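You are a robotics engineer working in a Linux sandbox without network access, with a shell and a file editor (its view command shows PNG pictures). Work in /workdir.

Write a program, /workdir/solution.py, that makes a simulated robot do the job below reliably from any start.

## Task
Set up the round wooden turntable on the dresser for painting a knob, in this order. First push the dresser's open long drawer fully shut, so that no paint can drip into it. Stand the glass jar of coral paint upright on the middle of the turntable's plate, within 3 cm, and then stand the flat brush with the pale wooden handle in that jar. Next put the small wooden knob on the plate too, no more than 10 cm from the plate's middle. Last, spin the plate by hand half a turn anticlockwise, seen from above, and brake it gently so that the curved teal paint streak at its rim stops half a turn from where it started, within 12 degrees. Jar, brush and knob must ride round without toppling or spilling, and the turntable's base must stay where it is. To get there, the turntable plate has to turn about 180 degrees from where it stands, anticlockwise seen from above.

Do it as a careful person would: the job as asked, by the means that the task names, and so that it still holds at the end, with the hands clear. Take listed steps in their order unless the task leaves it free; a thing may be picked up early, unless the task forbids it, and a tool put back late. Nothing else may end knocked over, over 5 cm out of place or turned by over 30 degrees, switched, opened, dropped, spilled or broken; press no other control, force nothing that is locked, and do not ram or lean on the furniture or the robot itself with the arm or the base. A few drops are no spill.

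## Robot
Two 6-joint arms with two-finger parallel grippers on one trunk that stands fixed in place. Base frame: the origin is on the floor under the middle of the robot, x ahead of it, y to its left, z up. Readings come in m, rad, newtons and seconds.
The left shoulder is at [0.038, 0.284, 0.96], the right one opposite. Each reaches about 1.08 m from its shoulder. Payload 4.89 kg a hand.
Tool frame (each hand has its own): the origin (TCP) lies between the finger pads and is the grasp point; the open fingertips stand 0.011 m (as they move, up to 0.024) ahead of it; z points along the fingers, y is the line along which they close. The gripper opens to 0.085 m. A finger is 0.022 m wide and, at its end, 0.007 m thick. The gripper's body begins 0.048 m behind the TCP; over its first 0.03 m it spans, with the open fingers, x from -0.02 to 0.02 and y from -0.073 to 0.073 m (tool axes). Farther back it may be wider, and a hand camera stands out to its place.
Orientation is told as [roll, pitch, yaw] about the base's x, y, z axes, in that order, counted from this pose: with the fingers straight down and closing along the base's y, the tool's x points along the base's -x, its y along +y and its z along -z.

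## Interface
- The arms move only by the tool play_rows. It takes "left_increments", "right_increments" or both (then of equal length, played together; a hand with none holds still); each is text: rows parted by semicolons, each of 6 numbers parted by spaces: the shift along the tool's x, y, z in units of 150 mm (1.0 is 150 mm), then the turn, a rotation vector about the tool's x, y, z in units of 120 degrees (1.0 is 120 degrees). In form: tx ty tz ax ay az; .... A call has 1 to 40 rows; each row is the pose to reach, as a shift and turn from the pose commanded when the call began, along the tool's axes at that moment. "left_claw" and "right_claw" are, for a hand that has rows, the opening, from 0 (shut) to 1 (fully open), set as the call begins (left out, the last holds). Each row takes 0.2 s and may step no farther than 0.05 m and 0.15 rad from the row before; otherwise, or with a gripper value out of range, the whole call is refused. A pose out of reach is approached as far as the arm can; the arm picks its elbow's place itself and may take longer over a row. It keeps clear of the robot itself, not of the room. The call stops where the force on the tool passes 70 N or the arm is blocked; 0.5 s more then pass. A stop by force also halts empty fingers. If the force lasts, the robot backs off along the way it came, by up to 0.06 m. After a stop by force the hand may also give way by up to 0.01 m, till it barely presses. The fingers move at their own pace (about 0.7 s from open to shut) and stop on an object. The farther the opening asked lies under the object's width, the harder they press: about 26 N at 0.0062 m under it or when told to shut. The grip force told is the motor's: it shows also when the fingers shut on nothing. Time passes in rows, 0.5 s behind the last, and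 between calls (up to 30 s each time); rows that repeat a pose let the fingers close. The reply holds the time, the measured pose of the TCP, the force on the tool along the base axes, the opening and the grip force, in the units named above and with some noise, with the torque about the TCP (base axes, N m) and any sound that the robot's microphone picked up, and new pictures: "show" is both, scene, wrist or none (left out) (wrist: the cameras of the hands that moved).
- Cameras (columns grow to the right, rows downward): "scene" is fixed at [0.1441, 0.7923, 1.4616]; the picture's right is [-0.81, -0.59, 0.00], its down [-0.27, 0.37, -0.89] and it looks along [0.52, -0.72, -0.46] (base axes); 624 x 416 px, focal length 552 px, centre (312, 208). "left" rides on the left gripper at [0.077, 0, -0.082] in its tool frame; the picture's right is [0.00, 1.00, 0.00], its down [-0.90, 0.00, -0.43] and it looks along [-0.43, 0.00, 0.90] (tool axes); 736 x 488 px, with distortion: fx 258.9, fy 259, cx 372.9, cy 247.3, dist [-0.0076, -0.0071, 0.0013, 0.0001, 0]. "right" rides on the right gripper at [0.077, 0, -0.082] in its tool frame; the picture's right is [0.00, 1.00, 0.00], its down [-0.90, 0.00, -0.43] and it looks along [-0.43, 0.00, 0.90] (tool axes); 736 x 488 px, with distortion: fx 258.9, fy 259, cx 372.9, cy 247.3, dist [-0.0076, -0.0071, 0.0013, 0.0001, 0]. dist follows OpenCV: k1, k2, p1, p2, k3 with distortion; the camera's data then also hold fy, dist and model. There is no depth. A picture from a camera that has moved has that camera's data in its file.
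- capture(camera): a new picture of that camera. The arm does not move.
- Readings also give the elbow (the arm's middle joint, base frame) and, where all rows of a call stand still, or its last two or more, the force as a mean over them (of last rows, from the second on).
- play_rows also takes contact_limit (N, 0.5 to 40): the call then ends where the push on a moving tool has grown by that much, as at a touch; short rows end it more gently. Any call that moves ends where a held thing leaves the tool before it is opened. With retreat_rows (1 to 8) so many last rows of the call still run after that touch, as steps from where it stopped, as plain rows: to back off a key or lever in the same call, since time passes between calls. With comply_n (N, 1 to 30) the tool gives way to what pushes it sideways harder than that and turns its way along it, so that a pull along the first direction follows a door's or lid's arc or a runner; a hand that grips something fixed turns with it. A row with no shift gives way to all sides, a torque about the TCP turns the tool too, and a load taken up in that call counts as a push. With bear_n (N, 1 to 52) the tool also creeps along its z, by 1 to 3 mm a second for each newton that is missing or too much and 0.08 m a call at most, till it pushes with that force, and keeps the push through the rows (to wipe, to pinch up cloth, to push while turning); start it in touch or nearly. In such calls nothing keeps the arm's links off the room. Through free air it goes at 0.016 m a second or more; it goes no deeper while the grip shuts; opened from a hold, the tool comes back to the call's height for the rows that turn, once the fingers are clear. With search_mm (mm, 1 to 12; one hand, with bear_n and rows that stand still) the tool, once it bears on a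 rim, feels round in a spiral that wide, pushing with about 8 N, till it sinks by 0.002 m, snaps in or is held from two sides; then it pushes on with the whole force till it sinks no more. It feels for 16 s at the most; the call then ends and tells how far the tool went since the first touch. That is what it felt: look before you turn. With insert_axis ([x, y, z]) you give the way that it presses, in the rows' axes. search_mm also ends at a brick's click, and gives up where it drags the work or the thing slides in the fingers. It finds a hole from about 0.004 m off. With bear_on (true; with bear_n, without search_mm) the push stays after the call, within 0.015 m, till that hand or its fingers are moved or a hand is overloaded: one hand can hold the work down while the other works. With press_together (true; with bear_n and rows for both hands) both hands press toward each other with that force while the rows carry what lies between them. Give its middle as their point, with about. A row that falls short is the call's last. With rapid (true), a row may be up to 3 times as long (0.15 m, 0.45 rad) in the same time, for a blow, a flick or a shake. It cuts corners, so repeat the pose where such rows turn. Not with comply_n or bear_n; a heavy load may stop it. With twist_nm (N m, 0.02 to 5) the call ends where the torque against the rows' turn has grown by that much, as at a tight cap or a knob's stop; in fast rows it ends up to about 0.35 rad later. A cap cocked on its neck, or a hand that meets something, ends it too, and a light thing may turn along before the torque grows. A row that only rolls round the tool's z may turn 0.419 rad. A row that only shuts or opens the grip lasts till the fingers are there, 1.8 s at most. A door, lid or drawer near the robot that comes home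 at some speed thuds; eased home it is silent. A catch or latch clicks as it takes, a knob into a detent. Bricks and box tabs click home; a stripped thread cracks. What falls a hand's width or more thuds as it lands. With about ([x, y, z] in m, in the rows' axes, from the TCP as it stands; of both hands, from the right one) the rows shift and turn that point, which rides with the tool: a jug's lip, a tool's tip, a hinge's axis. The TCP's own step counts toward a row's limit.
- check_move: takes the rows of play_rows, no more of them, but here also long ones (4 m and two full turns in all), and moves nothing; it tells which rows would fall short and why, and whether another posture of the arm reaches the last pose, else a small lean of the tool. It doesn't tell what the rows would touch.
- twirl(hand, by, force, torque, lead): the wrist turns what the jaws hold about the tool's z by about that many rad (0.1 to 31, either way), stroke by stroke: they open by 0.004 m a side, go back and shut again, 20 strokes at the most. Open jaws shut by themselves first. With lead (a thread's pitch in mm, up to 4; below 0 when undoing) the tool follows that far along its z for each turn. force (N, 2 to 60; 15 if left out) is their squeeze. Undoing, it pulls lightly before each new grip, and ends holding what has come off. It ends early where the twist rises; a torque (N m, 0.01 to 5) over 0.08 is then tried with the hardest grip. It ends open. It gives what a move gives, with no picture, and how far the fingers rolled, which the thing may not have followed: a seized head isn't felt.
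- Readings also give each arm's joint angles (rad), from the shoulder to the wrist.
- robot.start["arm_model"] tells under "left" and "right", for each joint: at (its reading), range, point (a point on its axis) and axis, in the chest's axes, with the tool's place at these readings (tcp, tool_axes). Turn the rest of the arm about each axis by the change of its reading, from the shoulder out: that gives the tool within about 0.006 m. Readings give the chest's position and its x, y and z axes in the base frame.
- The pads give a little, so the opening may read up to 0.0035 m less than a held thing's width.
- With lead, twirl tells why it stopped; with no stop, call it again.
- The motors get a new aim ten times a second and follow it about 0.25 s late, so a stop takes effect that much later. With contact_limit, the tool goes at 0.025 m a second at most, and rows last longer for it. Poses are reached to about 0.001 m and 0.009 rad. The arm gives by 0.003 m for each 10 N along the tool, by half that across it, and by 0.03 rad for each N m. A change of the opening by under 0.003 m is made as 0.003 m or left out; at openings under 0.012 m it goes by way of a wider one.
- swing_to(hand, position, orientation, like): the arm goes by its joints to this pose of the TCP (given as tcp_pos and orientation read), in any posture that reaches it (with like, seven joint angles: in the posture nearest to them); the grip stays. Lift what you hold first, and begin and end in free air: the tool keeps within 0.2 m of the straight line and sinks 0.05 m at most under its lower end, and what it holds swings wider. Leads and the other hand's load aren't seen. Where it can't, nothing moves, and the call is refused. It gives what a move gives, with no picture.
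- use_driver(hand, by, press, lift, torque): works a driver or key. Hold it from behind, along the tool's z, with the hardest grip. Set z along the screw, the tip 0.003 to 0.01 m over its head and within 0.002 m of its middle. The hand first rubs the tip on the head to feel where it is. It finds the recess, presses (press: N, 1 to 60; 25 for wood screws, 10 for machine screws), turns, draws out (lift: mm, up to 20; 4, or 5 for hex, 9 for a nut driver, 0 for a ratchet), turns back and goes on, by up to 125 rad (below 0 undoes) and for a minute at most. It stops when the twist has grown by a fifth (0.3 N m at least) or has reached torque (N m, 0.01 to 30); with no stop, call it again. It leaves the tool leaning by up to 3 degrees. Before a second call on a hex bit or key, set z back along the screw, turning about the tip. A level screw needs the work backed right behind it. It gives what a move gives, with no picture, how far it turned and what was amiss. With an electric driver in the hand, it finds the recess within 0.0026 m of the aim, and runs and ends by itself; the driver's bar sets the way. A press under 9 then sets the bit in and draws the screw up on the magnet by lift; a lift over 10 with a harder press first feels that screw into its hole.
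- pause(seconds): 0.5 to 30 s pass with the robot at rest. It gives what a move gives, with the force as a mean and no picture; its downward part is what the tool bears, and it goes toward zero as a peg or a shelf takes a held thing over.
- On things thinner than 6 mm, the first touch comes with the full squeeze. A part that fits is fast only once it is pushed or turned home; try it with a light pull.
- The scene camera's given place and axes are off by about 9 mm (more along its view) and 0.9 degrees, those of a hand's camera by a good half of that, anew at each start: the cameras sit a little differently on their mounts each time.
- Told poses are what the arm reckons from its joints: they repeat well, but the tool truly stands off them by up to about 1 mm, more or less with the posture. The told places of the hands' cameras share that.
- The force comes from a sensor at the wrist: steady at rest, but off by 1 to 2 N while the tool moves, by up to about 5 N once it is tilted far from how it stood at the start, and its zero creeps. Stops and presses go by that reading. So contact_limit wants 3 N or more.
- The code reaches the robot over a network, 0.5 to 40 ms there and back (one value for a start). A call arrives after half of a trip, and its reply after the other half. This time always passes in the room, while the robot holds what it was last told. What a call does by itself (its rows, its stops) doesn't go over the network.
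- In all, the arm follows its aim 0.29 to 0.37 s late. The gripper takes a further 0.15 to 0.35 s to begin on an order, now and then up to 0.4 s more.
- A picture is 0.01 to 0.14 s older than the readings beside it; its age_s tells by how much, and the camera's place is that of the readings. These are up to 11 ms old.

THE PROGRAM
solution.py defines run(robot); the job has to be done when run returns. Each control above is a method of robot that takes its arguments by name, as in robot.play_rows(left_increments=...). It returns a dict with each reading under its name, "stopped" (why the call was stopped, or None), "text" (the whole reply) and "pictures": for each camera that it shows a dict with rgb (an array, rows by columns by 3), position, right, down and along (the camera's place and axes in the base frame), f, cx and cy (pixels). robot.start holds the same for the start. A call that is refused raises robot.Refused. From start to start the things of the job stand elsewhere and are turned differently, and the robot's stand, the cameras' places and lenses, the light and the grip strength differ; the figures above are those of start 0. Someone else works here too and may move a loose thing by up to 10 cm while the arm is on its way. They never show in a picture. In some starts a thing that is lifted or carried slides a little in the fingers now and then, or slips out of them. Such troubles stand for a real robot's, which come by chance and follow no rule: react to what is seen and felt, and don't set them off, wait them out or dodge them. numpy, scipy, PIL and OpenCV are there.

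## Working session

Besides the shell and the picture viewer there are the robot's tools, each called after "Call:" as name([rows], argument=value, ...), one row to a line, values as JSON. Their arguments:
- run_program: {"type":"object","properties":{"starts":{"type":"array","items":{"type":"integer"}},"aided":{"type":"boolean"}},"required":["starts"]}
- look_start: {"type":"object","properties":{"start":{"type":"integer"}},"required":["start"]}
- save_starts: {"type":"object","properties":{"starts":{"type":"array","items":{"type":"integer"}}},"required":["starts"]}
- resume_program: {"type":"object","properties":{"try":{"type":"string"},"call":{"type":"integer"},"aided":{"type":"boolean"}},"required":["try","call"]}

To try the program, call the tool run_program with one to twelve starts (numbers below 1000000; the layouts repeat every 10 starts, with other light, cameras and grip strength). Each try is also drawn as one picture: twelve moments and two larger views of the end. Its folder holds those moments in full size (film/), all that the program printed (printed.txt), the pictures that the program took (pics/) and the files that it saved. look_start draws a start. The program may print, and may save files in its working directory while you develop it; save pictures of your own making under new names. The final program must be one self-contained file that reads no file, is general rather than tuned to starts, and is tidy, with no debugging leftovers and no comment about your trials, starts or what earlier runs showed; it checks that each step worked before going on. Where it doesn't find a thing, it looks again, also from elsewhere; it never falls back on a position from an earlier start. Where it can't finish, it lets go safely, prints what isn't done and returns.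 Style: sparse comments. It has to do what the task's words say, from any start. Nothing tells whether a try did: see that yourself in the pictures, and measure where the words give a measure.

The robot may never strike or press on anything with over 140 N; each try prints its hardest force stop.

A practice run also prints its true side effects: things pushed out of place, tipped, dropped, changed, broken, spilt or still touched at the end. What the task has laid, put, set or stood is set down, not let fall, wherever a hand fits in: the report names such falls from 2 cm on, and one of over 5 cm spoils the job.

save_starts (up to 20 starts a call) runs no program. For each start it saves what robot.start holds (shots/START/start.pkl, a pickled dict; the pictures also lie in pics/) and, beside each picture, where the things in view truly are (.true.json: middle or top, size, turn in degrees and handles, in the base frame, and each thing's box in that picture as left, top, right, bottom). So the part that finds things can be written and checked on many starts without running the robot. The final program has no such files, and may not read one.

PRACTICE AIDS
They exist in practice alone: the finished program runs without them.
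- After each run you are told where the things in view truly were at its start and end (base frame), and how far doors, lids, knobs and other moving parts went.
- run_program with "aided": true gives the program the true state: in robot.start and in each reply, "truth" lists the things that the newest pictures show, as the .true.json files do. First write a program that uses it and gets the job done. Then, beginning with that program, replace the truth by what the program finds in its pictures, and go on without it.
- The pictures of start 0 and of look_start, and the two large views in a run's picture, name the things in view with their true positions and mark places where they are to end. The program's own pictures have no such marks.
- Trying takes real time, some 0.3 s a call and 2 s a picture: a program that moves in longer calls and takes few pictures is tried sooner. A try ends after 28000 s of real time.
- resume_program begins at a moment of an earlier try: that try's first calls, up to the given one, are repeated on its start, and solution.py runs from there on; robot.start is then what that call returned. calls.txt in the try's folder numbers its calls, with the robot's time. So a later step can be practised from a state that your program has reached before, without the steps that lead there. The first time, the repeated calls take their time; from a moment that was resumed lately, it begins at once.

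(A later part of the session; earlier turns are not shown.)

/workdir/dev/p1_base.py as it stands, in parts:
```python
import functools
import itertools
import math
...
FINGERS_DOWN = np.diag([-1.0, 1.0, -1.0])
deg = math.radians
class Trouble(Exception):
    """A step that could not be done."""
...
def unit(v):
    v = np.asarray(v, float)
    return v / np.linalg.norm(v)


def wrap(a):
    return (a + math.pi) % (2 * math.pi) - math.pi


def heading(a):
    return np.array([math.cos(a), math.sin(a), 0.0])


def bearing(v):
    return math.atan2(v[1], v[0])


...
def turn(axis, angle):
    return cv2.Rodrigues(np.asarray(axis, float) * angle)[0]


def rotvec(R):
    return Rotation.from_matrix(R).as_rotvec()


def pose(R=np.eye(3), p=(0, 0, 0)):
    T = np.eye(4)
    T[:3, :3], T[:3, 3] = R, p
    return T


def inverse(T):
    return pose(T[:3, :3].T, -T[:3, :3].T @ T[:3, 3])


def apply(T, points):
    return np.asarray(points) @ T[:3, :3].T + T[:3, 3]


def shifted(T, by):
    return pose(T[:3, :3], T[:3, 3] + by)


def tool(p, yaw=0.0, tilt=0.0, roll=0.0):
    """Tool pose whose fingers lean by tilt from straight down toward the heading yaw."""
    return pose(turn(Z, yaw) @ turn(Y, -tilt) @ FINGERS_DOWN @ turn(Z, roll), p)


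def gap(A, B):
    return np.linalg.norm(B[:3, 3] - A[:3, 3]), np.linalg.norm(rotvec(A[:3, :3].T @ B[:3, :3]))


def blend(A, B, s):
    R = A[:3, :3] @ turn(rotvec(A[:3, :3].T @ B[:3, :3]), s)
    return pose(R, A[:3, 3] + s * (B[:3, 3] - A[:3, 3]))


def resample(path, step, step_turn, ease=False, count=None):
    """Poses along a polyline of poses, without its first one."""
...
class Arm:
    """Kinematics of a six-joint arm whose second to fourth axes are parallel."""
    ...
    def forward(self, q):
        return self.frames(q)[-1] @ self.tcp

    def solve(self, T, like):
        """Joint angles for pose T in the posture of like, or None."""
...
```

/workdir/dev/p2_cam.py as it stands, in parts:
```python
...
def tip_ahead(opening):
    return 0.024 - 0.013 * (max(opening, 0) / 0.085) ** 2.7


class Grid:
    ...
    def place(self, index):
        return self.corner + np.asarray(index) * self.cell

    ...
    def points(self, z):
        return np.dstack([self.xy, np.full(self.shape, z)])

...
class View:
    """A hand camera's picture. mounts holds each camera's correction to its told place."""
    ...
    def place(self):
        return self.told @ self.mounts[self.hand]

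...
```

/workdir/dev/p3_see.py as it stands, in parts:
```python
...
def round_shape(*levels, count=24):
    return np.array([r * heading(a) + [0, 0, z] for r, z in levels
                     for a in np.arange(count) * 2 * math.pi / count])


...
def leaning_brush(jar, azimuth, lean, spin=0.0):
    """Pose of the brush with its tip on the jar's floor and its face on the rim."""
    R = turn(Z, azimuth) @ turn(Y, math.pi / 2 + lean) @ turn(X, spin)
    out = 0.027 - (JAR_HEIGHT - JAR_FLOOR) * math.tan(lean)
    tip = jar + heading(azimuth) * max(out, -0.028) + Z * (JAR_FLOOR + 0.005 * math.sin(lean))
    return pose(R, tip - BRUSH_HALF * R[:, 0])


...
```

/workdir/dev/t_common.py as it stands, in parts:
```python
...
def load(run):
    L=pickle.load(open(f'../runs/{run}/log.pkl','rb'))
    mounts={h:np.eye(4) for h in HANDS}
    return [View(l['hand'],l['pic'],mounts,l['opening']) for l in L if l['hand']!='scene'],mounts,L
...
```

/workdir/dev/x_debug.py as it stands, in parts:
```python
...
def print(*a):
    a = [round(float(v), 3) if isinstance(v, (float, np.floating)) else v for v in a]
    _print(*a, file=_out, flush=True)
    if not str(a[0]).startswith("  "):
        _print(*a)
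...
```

View /tmp/a.png

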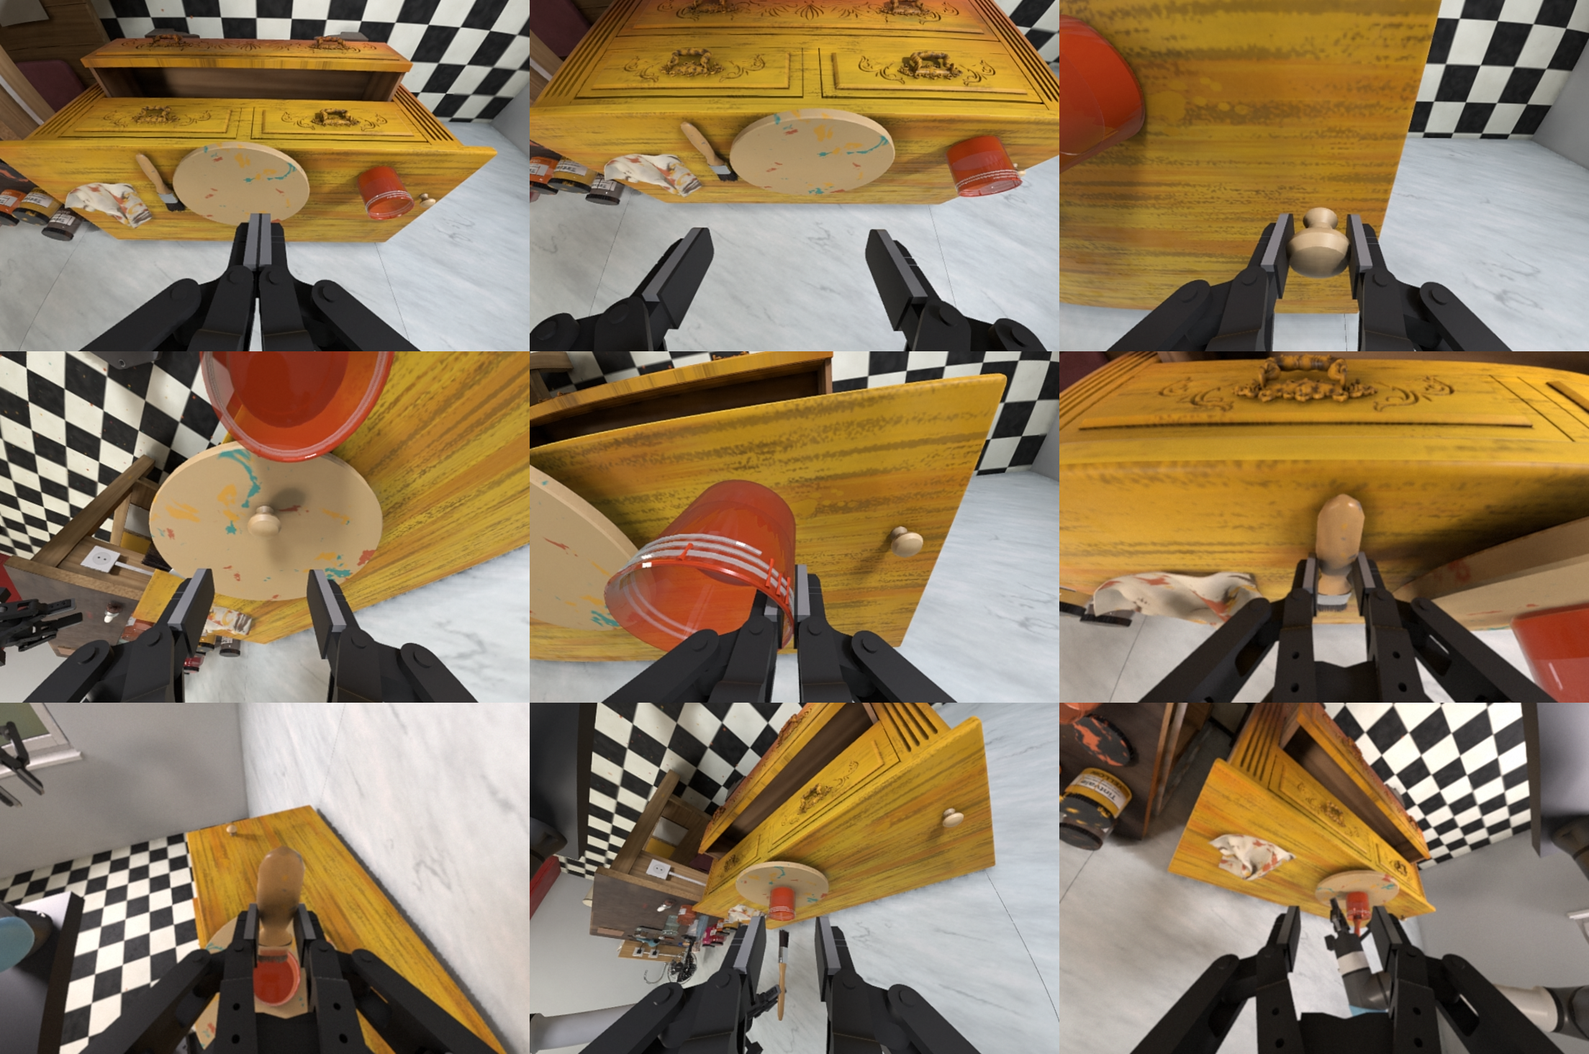

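```bash
cd /workdir/dev; cat > p4_plan.py <<'E'


# ---------------------------------------------------------------- keeping clear

def box(frame, low, high):
    back, middle, half = inverse(frame), np.add(low, high) / 2, np.subtract(high, low) / 2

    def distance(points):
        d = np.abs(apply(back, points) - middle) - half
        return np.linalg.norm(np.maximum(d, 0), axis=1) + np.minimum(d.max(1), 0)
    return distance


def post(foot, radius, height):
    def distance(points):
        out = np.linalg.norm(points[:, :2] - foot[:2], axis=1) - radius
        up = np.abs(points[:, 2] - foot[2] - height / 2) - height / 2
        return np.hypot(np.maximum(out, 0), np.maximum(up, 0)) + np.minimum(np.maximum(out, up), 0)
    return distance


def beads(balls):
    return lambda points: (cdist(points, balls[:, :3]) - balls[:, 3]).min(1)


def carried(T, balls):
    return np.column_stack([apply(T, balls[:, :3]), balls[:, 3]])


def chain(a, b, radius, count):
    return np.column_stack([np.linspace(a, b, count), np.full(count, radius)])


# Bodies as rows of x, y, z and radius.
BALLS = {
    "jar": np.array([[*p, 0.004] for p in round_shape((0.038, 0.004), (0.038, 0.04), (0.038, 0.081), count=16)]),
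    "knob": np.array([[0, 0, 0.019, 0.017], [0, 0, 0.010, 0.010]]),
    "brush": np.vstack([chain((-0.099, 0, 0), (0.0, 0, 0), 0.008, 9)]
                       + [chain((0.02, y, 0), (0.099, y, 0), 0.008, 7) for y in (-0.012, 0.012)]),
}
PALM = np.array([(0, 0, -0.068, 0.022), (0, 0, -0.105, 0.044), (0, 0, -0.135, 0.044),
                 (0.084, 0, -0.095, 0.035), (0.055, 0, -0.122, 0.022)])


@functools.lru_cache(None)
def finger_balls(opening):
    tip, y = tip_ahead(opening), opening / 2
    side = [(x * wide, y + out, tip - back, r) for x in (-1, 1) for wide, out, back, r in
            ((0.008, 0.0045, 0.003, 0.003), (0.008, 0.005, 0.014, 0.004), (0.007, 0.009, 0.025, 0.006),
             (0.005, 0.014, 0.037, 0.009), (0.005, 0.022, 0.051, 0.009))]
    side += [(0, y + 0.015, -0.042, 0.018), (0, 0.03 + 0.6 * y, -0.063, 0.022)]
    return np.vstack([side, np.multiply(side, (1, -1, 1, 1))])


def arm_balls(arm):
    """For each joint from the shoulder's lift on, the link that it moves."""
    p, n, z = arm.point, arm.axis[1], arm.tcp[:3, 2]
    upper_end = p[2] + n * ((p[1] - p[2]) @ n)
    return {1: np.vstack([chain((p[1] + upper_end) / 2, upper_end, 0.062, 4), [[*upper_end, 0.08]]]),
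            2: np.vstack([[[*p[2], 0.075]], chain(p[2], p[3], 0.052, 8)]),
            3: chain(p[3] - 0.025 * unit(p[4] - p[3]), p[4], 0.057, 4),
            4: chain(p[4] - 0.015 * unit(arm.wrist - p[4]), arm.wrist, 0.057, 3),
            5: chain(arm.wrist - 0.025 * z, arm.wrist + 0.08 * z, 0.054, 3)}


class Planner:
    """Checks poses and paths of one hand, with its opening and load, against a set of solids."""

    def __init__(self, hand, solids, opening, load=np.zeros((0, 4))):
        self.hand, self.solids = hand, solids
        self.front = np.vstack([finger_balls(opening), load])

    def room(self, T, touching=(), q=None):
        """Least clearance at T, or -1 out of reach. Fingers and load may meet the solids named in touching."""
        q = self.hand.reach(T) if q is None else q
        if q is None:
            return -1.0
        balls, n = np.vstack([carried(T, self.front), carried(T, PALM), self.hand.balls(q)]), len(self.front)
        return min((f(balls[:, :3]) - balls[:, 3])[n if name in touching else 0:].min() for name, f in self.solids.items())

    def line(self, path, touching=(), wanted=0.0):
        """Least clearance along straight moves through path; gives up once it is under wanted."""
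        least, before = 1.0, None
        for T in [path[0], *resample(path, 0.015, 0.1)]:
            q = self.hand.reach(T)
            if q is None or (before is not None and np.abs(q - before).max() > 0.5):
                return -1.0
            least, before = min(least, self.room(T, touching, q)), q
            if least < wanted:
                break
        return least

    def route(self, start, goal):
        """Poses of a free way from start to goal by the joints, or None."""
        hand, arm = self.hand, self.hand.arm
        first, last = arm.solve(start, arm.rest), hand.reach(goal)
        if first is None or last is None:
            return None
        at_first, at_last = self.room(start, q=first) - 0.003, self.room(goal) - 0.003

        def raised(T, up, back):
            return shifted(T, Z * up - back * heading(hand.toward(T[:3, 3])))

        def free(q):
            T = arm.forward(q)
            wanted = min(0.025, at_first + 0.2 * gap(T, start)[0], at_last + 0.2 * gap(T, goal)[0])
            return self.room(T, q=q) >= wanted

        ways = [[]]
        for by in ((0.05, 0.02), (0.12, 0.05), (0.2, 0.16)):
            ways += [[raised(start, *by)], [raised(goal, *by)], [raised(start, *by), raised(goal, *by)]]
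        ways += [[hand.home], [raised(start, 0.12, 0.05), hand.home, raised(goal, 0.12, 0.05)]]
        for way in ways:
            stops = [first, *map(hand.reach, way), last]
            if any(q is None for q in stops):
                continue
            qs = [q for a, b in zip(stops, stops[1:]) for q in np.linspace(a, b, int(np.abs(b - a).max() / 0.05) + 2)[1:]]
            if all(map(free, qs)):
                return [*map(arm.forward, qs[:-1]), goal]
        return None


# ---------------------------------------------------------------- hands

class Slipped(Trouble):
    """The held thing has left the fingers."""


class Hand:
    """Moves one arm and keeps track of the pose it was last told."""

    def __init__(self, name, robot, readings, mounts):
        self.name, self.robot, self.readings, self.mounts = name, robot, readings, mounts
        chest = pose(Rotation.from_matrix(np.array(readings["chest axes"]).T).as_matrix(), readings["chest position"])
        self.arm = Arm(readings["arm_model"][name], chest)
        self.links = arm_balls(self.arm)
        self.side = 1 if name == "left" else -1
        self.home = tool((0.44, 0.42 * self.side, 1.2), deg(-35) * self.side, deg(25))
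        self.aim, self.opening = self.tcp, 0.085
        self.holds, self.grip = None, None

    def read(self, key):
        return np.array(self.readings[f"{self.name}_{key}"])

    @property
    def tcp(self):
        return pose(Rotation.from_euler("xyz", self.read("orientation")).as_matrix() @ FINGERS_DOWN, self.read("tcp_pos"))

    @property
    def joints(self):
        return self.read("joint angles")[Arm.REAL]

    def toward(self, p):
        """The heading in which the fingers best lean to reach p."""
        return bearing(np.asarray(p) - self.arm.base) + deg(10) * self.side

    def reach(self, T):
        """Joint angles for T that keep away from the stretched elbow and the flat wrist."""
        q = self.arm.solve(T, self.arm.rest)
        return q if q is not None and q[2] > 0.24 and 0.3 < abs(q[4]) < 2.8 else None

    def balls(self, q):
        frames = self.arm.frames(q)
        return np.vstack([carried(frames[k], balls) for k, balls in self.links.items()])

    def body(self, T):
        q = self.arm.solve(T, self.arm.rest)
        gripper = carried(T, np.vstack([PALM, finger_balls(self.opening)]))
        return np.vstack([self.balls(self.joints if q is None else q), gripper])

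    def rows(self, poses):
        steps = [inverse(self.aim) @ T for T in poses]
        return "; ".join(" ".join(f"{v:.5f}" for v in (*S[:3, 3] / 0.15, *rotvec(S[:3, :3]) / deg(120))) for S in steps)

    def note(self, poses, stopped):
        """Update the aim after a call with these rows."""
        if not stopped:
            self.aim = poses[-1]
        elif "row's line" in stopped:
            here = self.tcp
            self.aim = min(resample([self.aim, *poses], 0.0004, 0.004), key=lambda T: np.dot(gap(T, here), (1, 0.02)))
        else:
            self.aim = self.tcp

    def play(self, poses, opening=None, **options):
        """Play poses as rows; returns why the arm stopped early, or None."""
        if opening is not None:
            self.opening = opening
            options[f"{self.name}_claw"] = opening / 0.085
        for i in range(0, len(poses), 40):
            part = poses[i:i + 40]
            reply = self.robot.play_rows(**{f"{self.name}_increments": self.rows(part)}, **options)
            self.readings.update(reply)
            self.note(part, reply["stopped"])
            if DEBUG: print("     .", self.name[0], reply["time"], self.tcp[:3, 3], self.read("contact_force"), self.read("opening"), (reply["stopped"] or "")[:75], reply.get("sound") or "")
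            if self.holds and "left the tool" in (reply["stopped"] or ""):
                raise Slipped(f"the {self.holds} slipped out of the fingers")
            if reply["stopped"]:
                return reply["stopped"]
        return None

    def move(self, *path, step=0.04, opening=None, ease=False):
        """Move through free air."""
        self.settle(self.play(resample([self.aim, *path], step, 3.5 * step, ease), opening))

    def settle(self, stopped):
        off, turned = gap(self.aim, self.tcp)
        if stopped or off > 0.02 or turned > 0.1:
            self.play(resample([self.aim, self.tcp], 0.04, 0.12))
            raise Trouble(f"the {self.name} arm didn't get to its place ({stopped or 'out of reach'})")
        if off > 0.002 or turned > 0.012:
            self.aim = self.tcp

    def feel(self, goal, force, step=0.002):
        """Move toward goal until something is touched; returns whether it was."""
        return self.play(resample([self.aim, goal], step, 0.03), contact_limit=force) is not None

    def set_fingers(self, opening):
        self.play([self.aim], opening)
        return float(self.read("opening"))

    def look(self):
        reply = self.robot.capture(camera=self.name)
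        if DEBUG: record(self, reply)
        return View(self.name, reply["pictures"][self.name], self.mounts, float(self.read("opening")))


def move_together(hands, goals):
    count = max(len(resample([h.aim, g], 0.04, 0.12)) for h, g in zip(hands, goals))
    paths = [resample([h.aim, g], 0.04, 0.12, count=count) for h, g in zip(hands, goals)]
    reply = hands[0].robot.play_rows(**{f"{h.name}_increments": h.rows(p) for h, p in zip(hands, paths)})
    hands[0].readings.update(reply)
    for h, p in zip(hands, paths):
        h.note(p, reply["stopped"])
    for h in hands:
        h.settle(reply["stopped"])
E
cat > p5_grip.py <<'E'


# ---------------------------------------------------------------- ways to grip and to set down

# cost: how unwelcome the choice is; width: what the shut fingers should read; rise: the height from
# which the open fingers come straight down.
Grip = collections.namedtuple("Grip", "cost pose width opening rise")
# carry leads from the grip to a pose over the place where the thing is set; away leads off from there.
Plan = collections.namedtuple("Plan", "cost hand grip place carry away")


def finger_drop(R, opening):
    """How far the lowest corner of the fingertips lies under the TCP."""
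    return -tip_ahead(opening) * R[2, 2] + 0.011 * abs(R[2, 0]) + (opening / 2 + 0.004) * abs(R[2, 1])


def grip_at(point, R, width, lowest):
    """Tool pose with the pads at point and the fingertips reaching down to the height lowest."""
    z = lowest + finger_drop(R, width)
    ahead = min((z - point[2]) / -R[2, 2], 0.016)
    return pose(R, [*(point[:2] - ahead * R[:2, 2]), z])


def jar_grips(hand, place):
    """The jar is as wide as the gripper opens, so it is pinched by its wall."""
    foot = place[:3, 3]
    for tilt, swing, side in itertools.product((10, 20, 30, 38, 45), (0, -25, 25, -50, 50, -80, 80), (1, -1)):
        yaw = hand.toward(foot) + deg(swing)
        wall = foot + side * 0.038 * heading(yaw + math.pi / 2) + Z * (JAR_HEIGHT - 0.016)
        G = grip_at(wall, tool(foot, yaw, deg(tilt))[:3, :3], 0.005, foot[2] + JAR_HEIGHT - 0.033)
        yield Grip(tilt / 30 + abs(swing) / 80, G, 0.006, 0.030, 0.048)


def knob_grips(hand, place):
    foot = place[:3, 3]
    for tilt, swing, opening in itertools.product((10, 20, 30, 38, 45), (0, -25, 25, -50, 50, -80, 80), (0.06, 0.046)):
        R = tool(foot, hand.toward(foot) + deg(swing), deg(tilt))[:3, :3]
        G = grip_at(foot + Z * 0.021, R, 0.033, foot[2] + 0.003)
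        yield Grip(abs(tilt - 20) / 30 + abs(swing) / 80 + (opening < 0.05), G, 0.033, opening, 0.045)


def brush_grips(hand, place):
    stations = ((-0.045, 0.025, 0.0), (-0.02, 0.023, 0.3), (-0.075, 0.024, 0.6), (0.04, 0.036, 1.0))
    for (x, width, cost), tilt, roll, lean, spare in itertools.product(
            stations, (15, 0, 30, -15, 42, -30, -42), (0, math.pi), (0, 12, -12), (0.022, 0.012)):
        R = place[:3, :3] @ turn(X, deg(lean)) @ tool((0, 0, 0), 0, deg(tilt), roll)[:3, :3]
        point = apply(place, [x, 0, 0])
        G = grip_at(point, R, width, point[2] - BRUSH_THICK / 2 + 0.002)
        cost += abs(tilt - 10) / 50 + abs(lean) / 12 + 0.5 * (spare < 0.02) + 0.2 * (roll > 0)
        yield Grip(cost, G, width, width + spare, 0.035)


GRIPS = {"jar": jar_grips, "knob": knob_grips, "brush": brush_grips}


def approach(grip):
    """Poses from which the hand looks at the thing, first from farther off, and the grip itself."""
    near = shifted(grip.pose, Z * grip.rise)
    return [near @ pose(p=(0, 0, -0.08)), near, grip.pose]


def tightness(room):
    """Cost of a small clearance."""
    return math.inf if room < 0.002 else max(0.0, 0.03 / (room + 0.008) - 0.8)


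def upright_places(hand, place, grip, spots):
    """Places for a round thing that is turned about the upright only, each with its cost."""
    yaw = bearing(grip.pose[:3, 2])
    for (cost, spot), swing in itertools.product(spots, (0, -25, 25, -50, 50, -80, 80)):
        by = wrap(hand.toward(spot) + deg(swing) - yaw)
        yield cost + abs(swing) / 160 + abs(by) / 4, pose(turn(Z, by) @ place[:3, :3], spot)


def brush_places(hand, jar):
    """The brush leans away from the gripper, so that it comes to rest on the rim and not in the palm."""
    for lean, swing in itertools.product((19, 26, 12), range(-165, 181, 15)):
        azimuth = hand.toward(jar) + deg(swing)
        yield abs(lean - 19) / 14 + abs(swing) / 180, shifted(leaning_brush(jar, azimuth, deg(lean)), -0.003 * heading(azimuth))


def level_paths(start, goal):
    """Ways from start to over goal that keep a thing upright and as low as they can."""
    low = shifted(start, Z * 0.012)
    for up, flat in [(0.02, s) for s in (0.8, 0.65, 0.5, 0.35, 0.2, 0)] + [(0.06, 0), (0.11, 0)]:
        over = shifted(goal, Z * 0.02)
        height = max(goal[2, 3], start[2, 3]) + up
        at = lambda s, z: shifted(blend(low, over, s), Z * (z - blend(low, over, s)[2, 3]))
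        yield [low, at(flat, low[2, 3]), at(flat * 1.15, height), at(1, height), over]
E
python3 - <<'E'
s=open('/workdir/dev/p1_base.py').read()
s=s.replace("import functools\n","import collections\nimport functools\n")
open('/workdir/dev/p1_base.py','w').write(s)
E
grep -n -i "sound\|heard" ../runs/00*/printed.txt | head; python3 - <<'E'
import pickle
s=pickle.load(open('/workdir/shots/0/start.pkl','rb')); print(s.keys())
E
cat ../runs/005_start4/calls.txt | head -5; ls ../runs/005_start4
```

```text
dict_keys(['stopped', 'text', 'time', 'left_tcp_pos', 'left_orientation', 'left_contact_force', 'left_moment', 'left_opening', 'left_gripper_force', 'left_joint angles', 'left_elbow', 'right_tcp_pos', 'right_orientation', 'right_contact_force', 'right_moment', 'right_opening', 'right_gripper_force', 'right_joint angles', 'right_elbow', 'chest position', 'chest axes', 'pictures', 'arm_model'])
1 3.3 s play_rows
2 3.3 s capture
3 7.8 s play_rows
4 7.8 s capture
5 9.5 s play_rows
calls.txt
film
film.png
log.pkl
pics
printed.txt
solution.py
```

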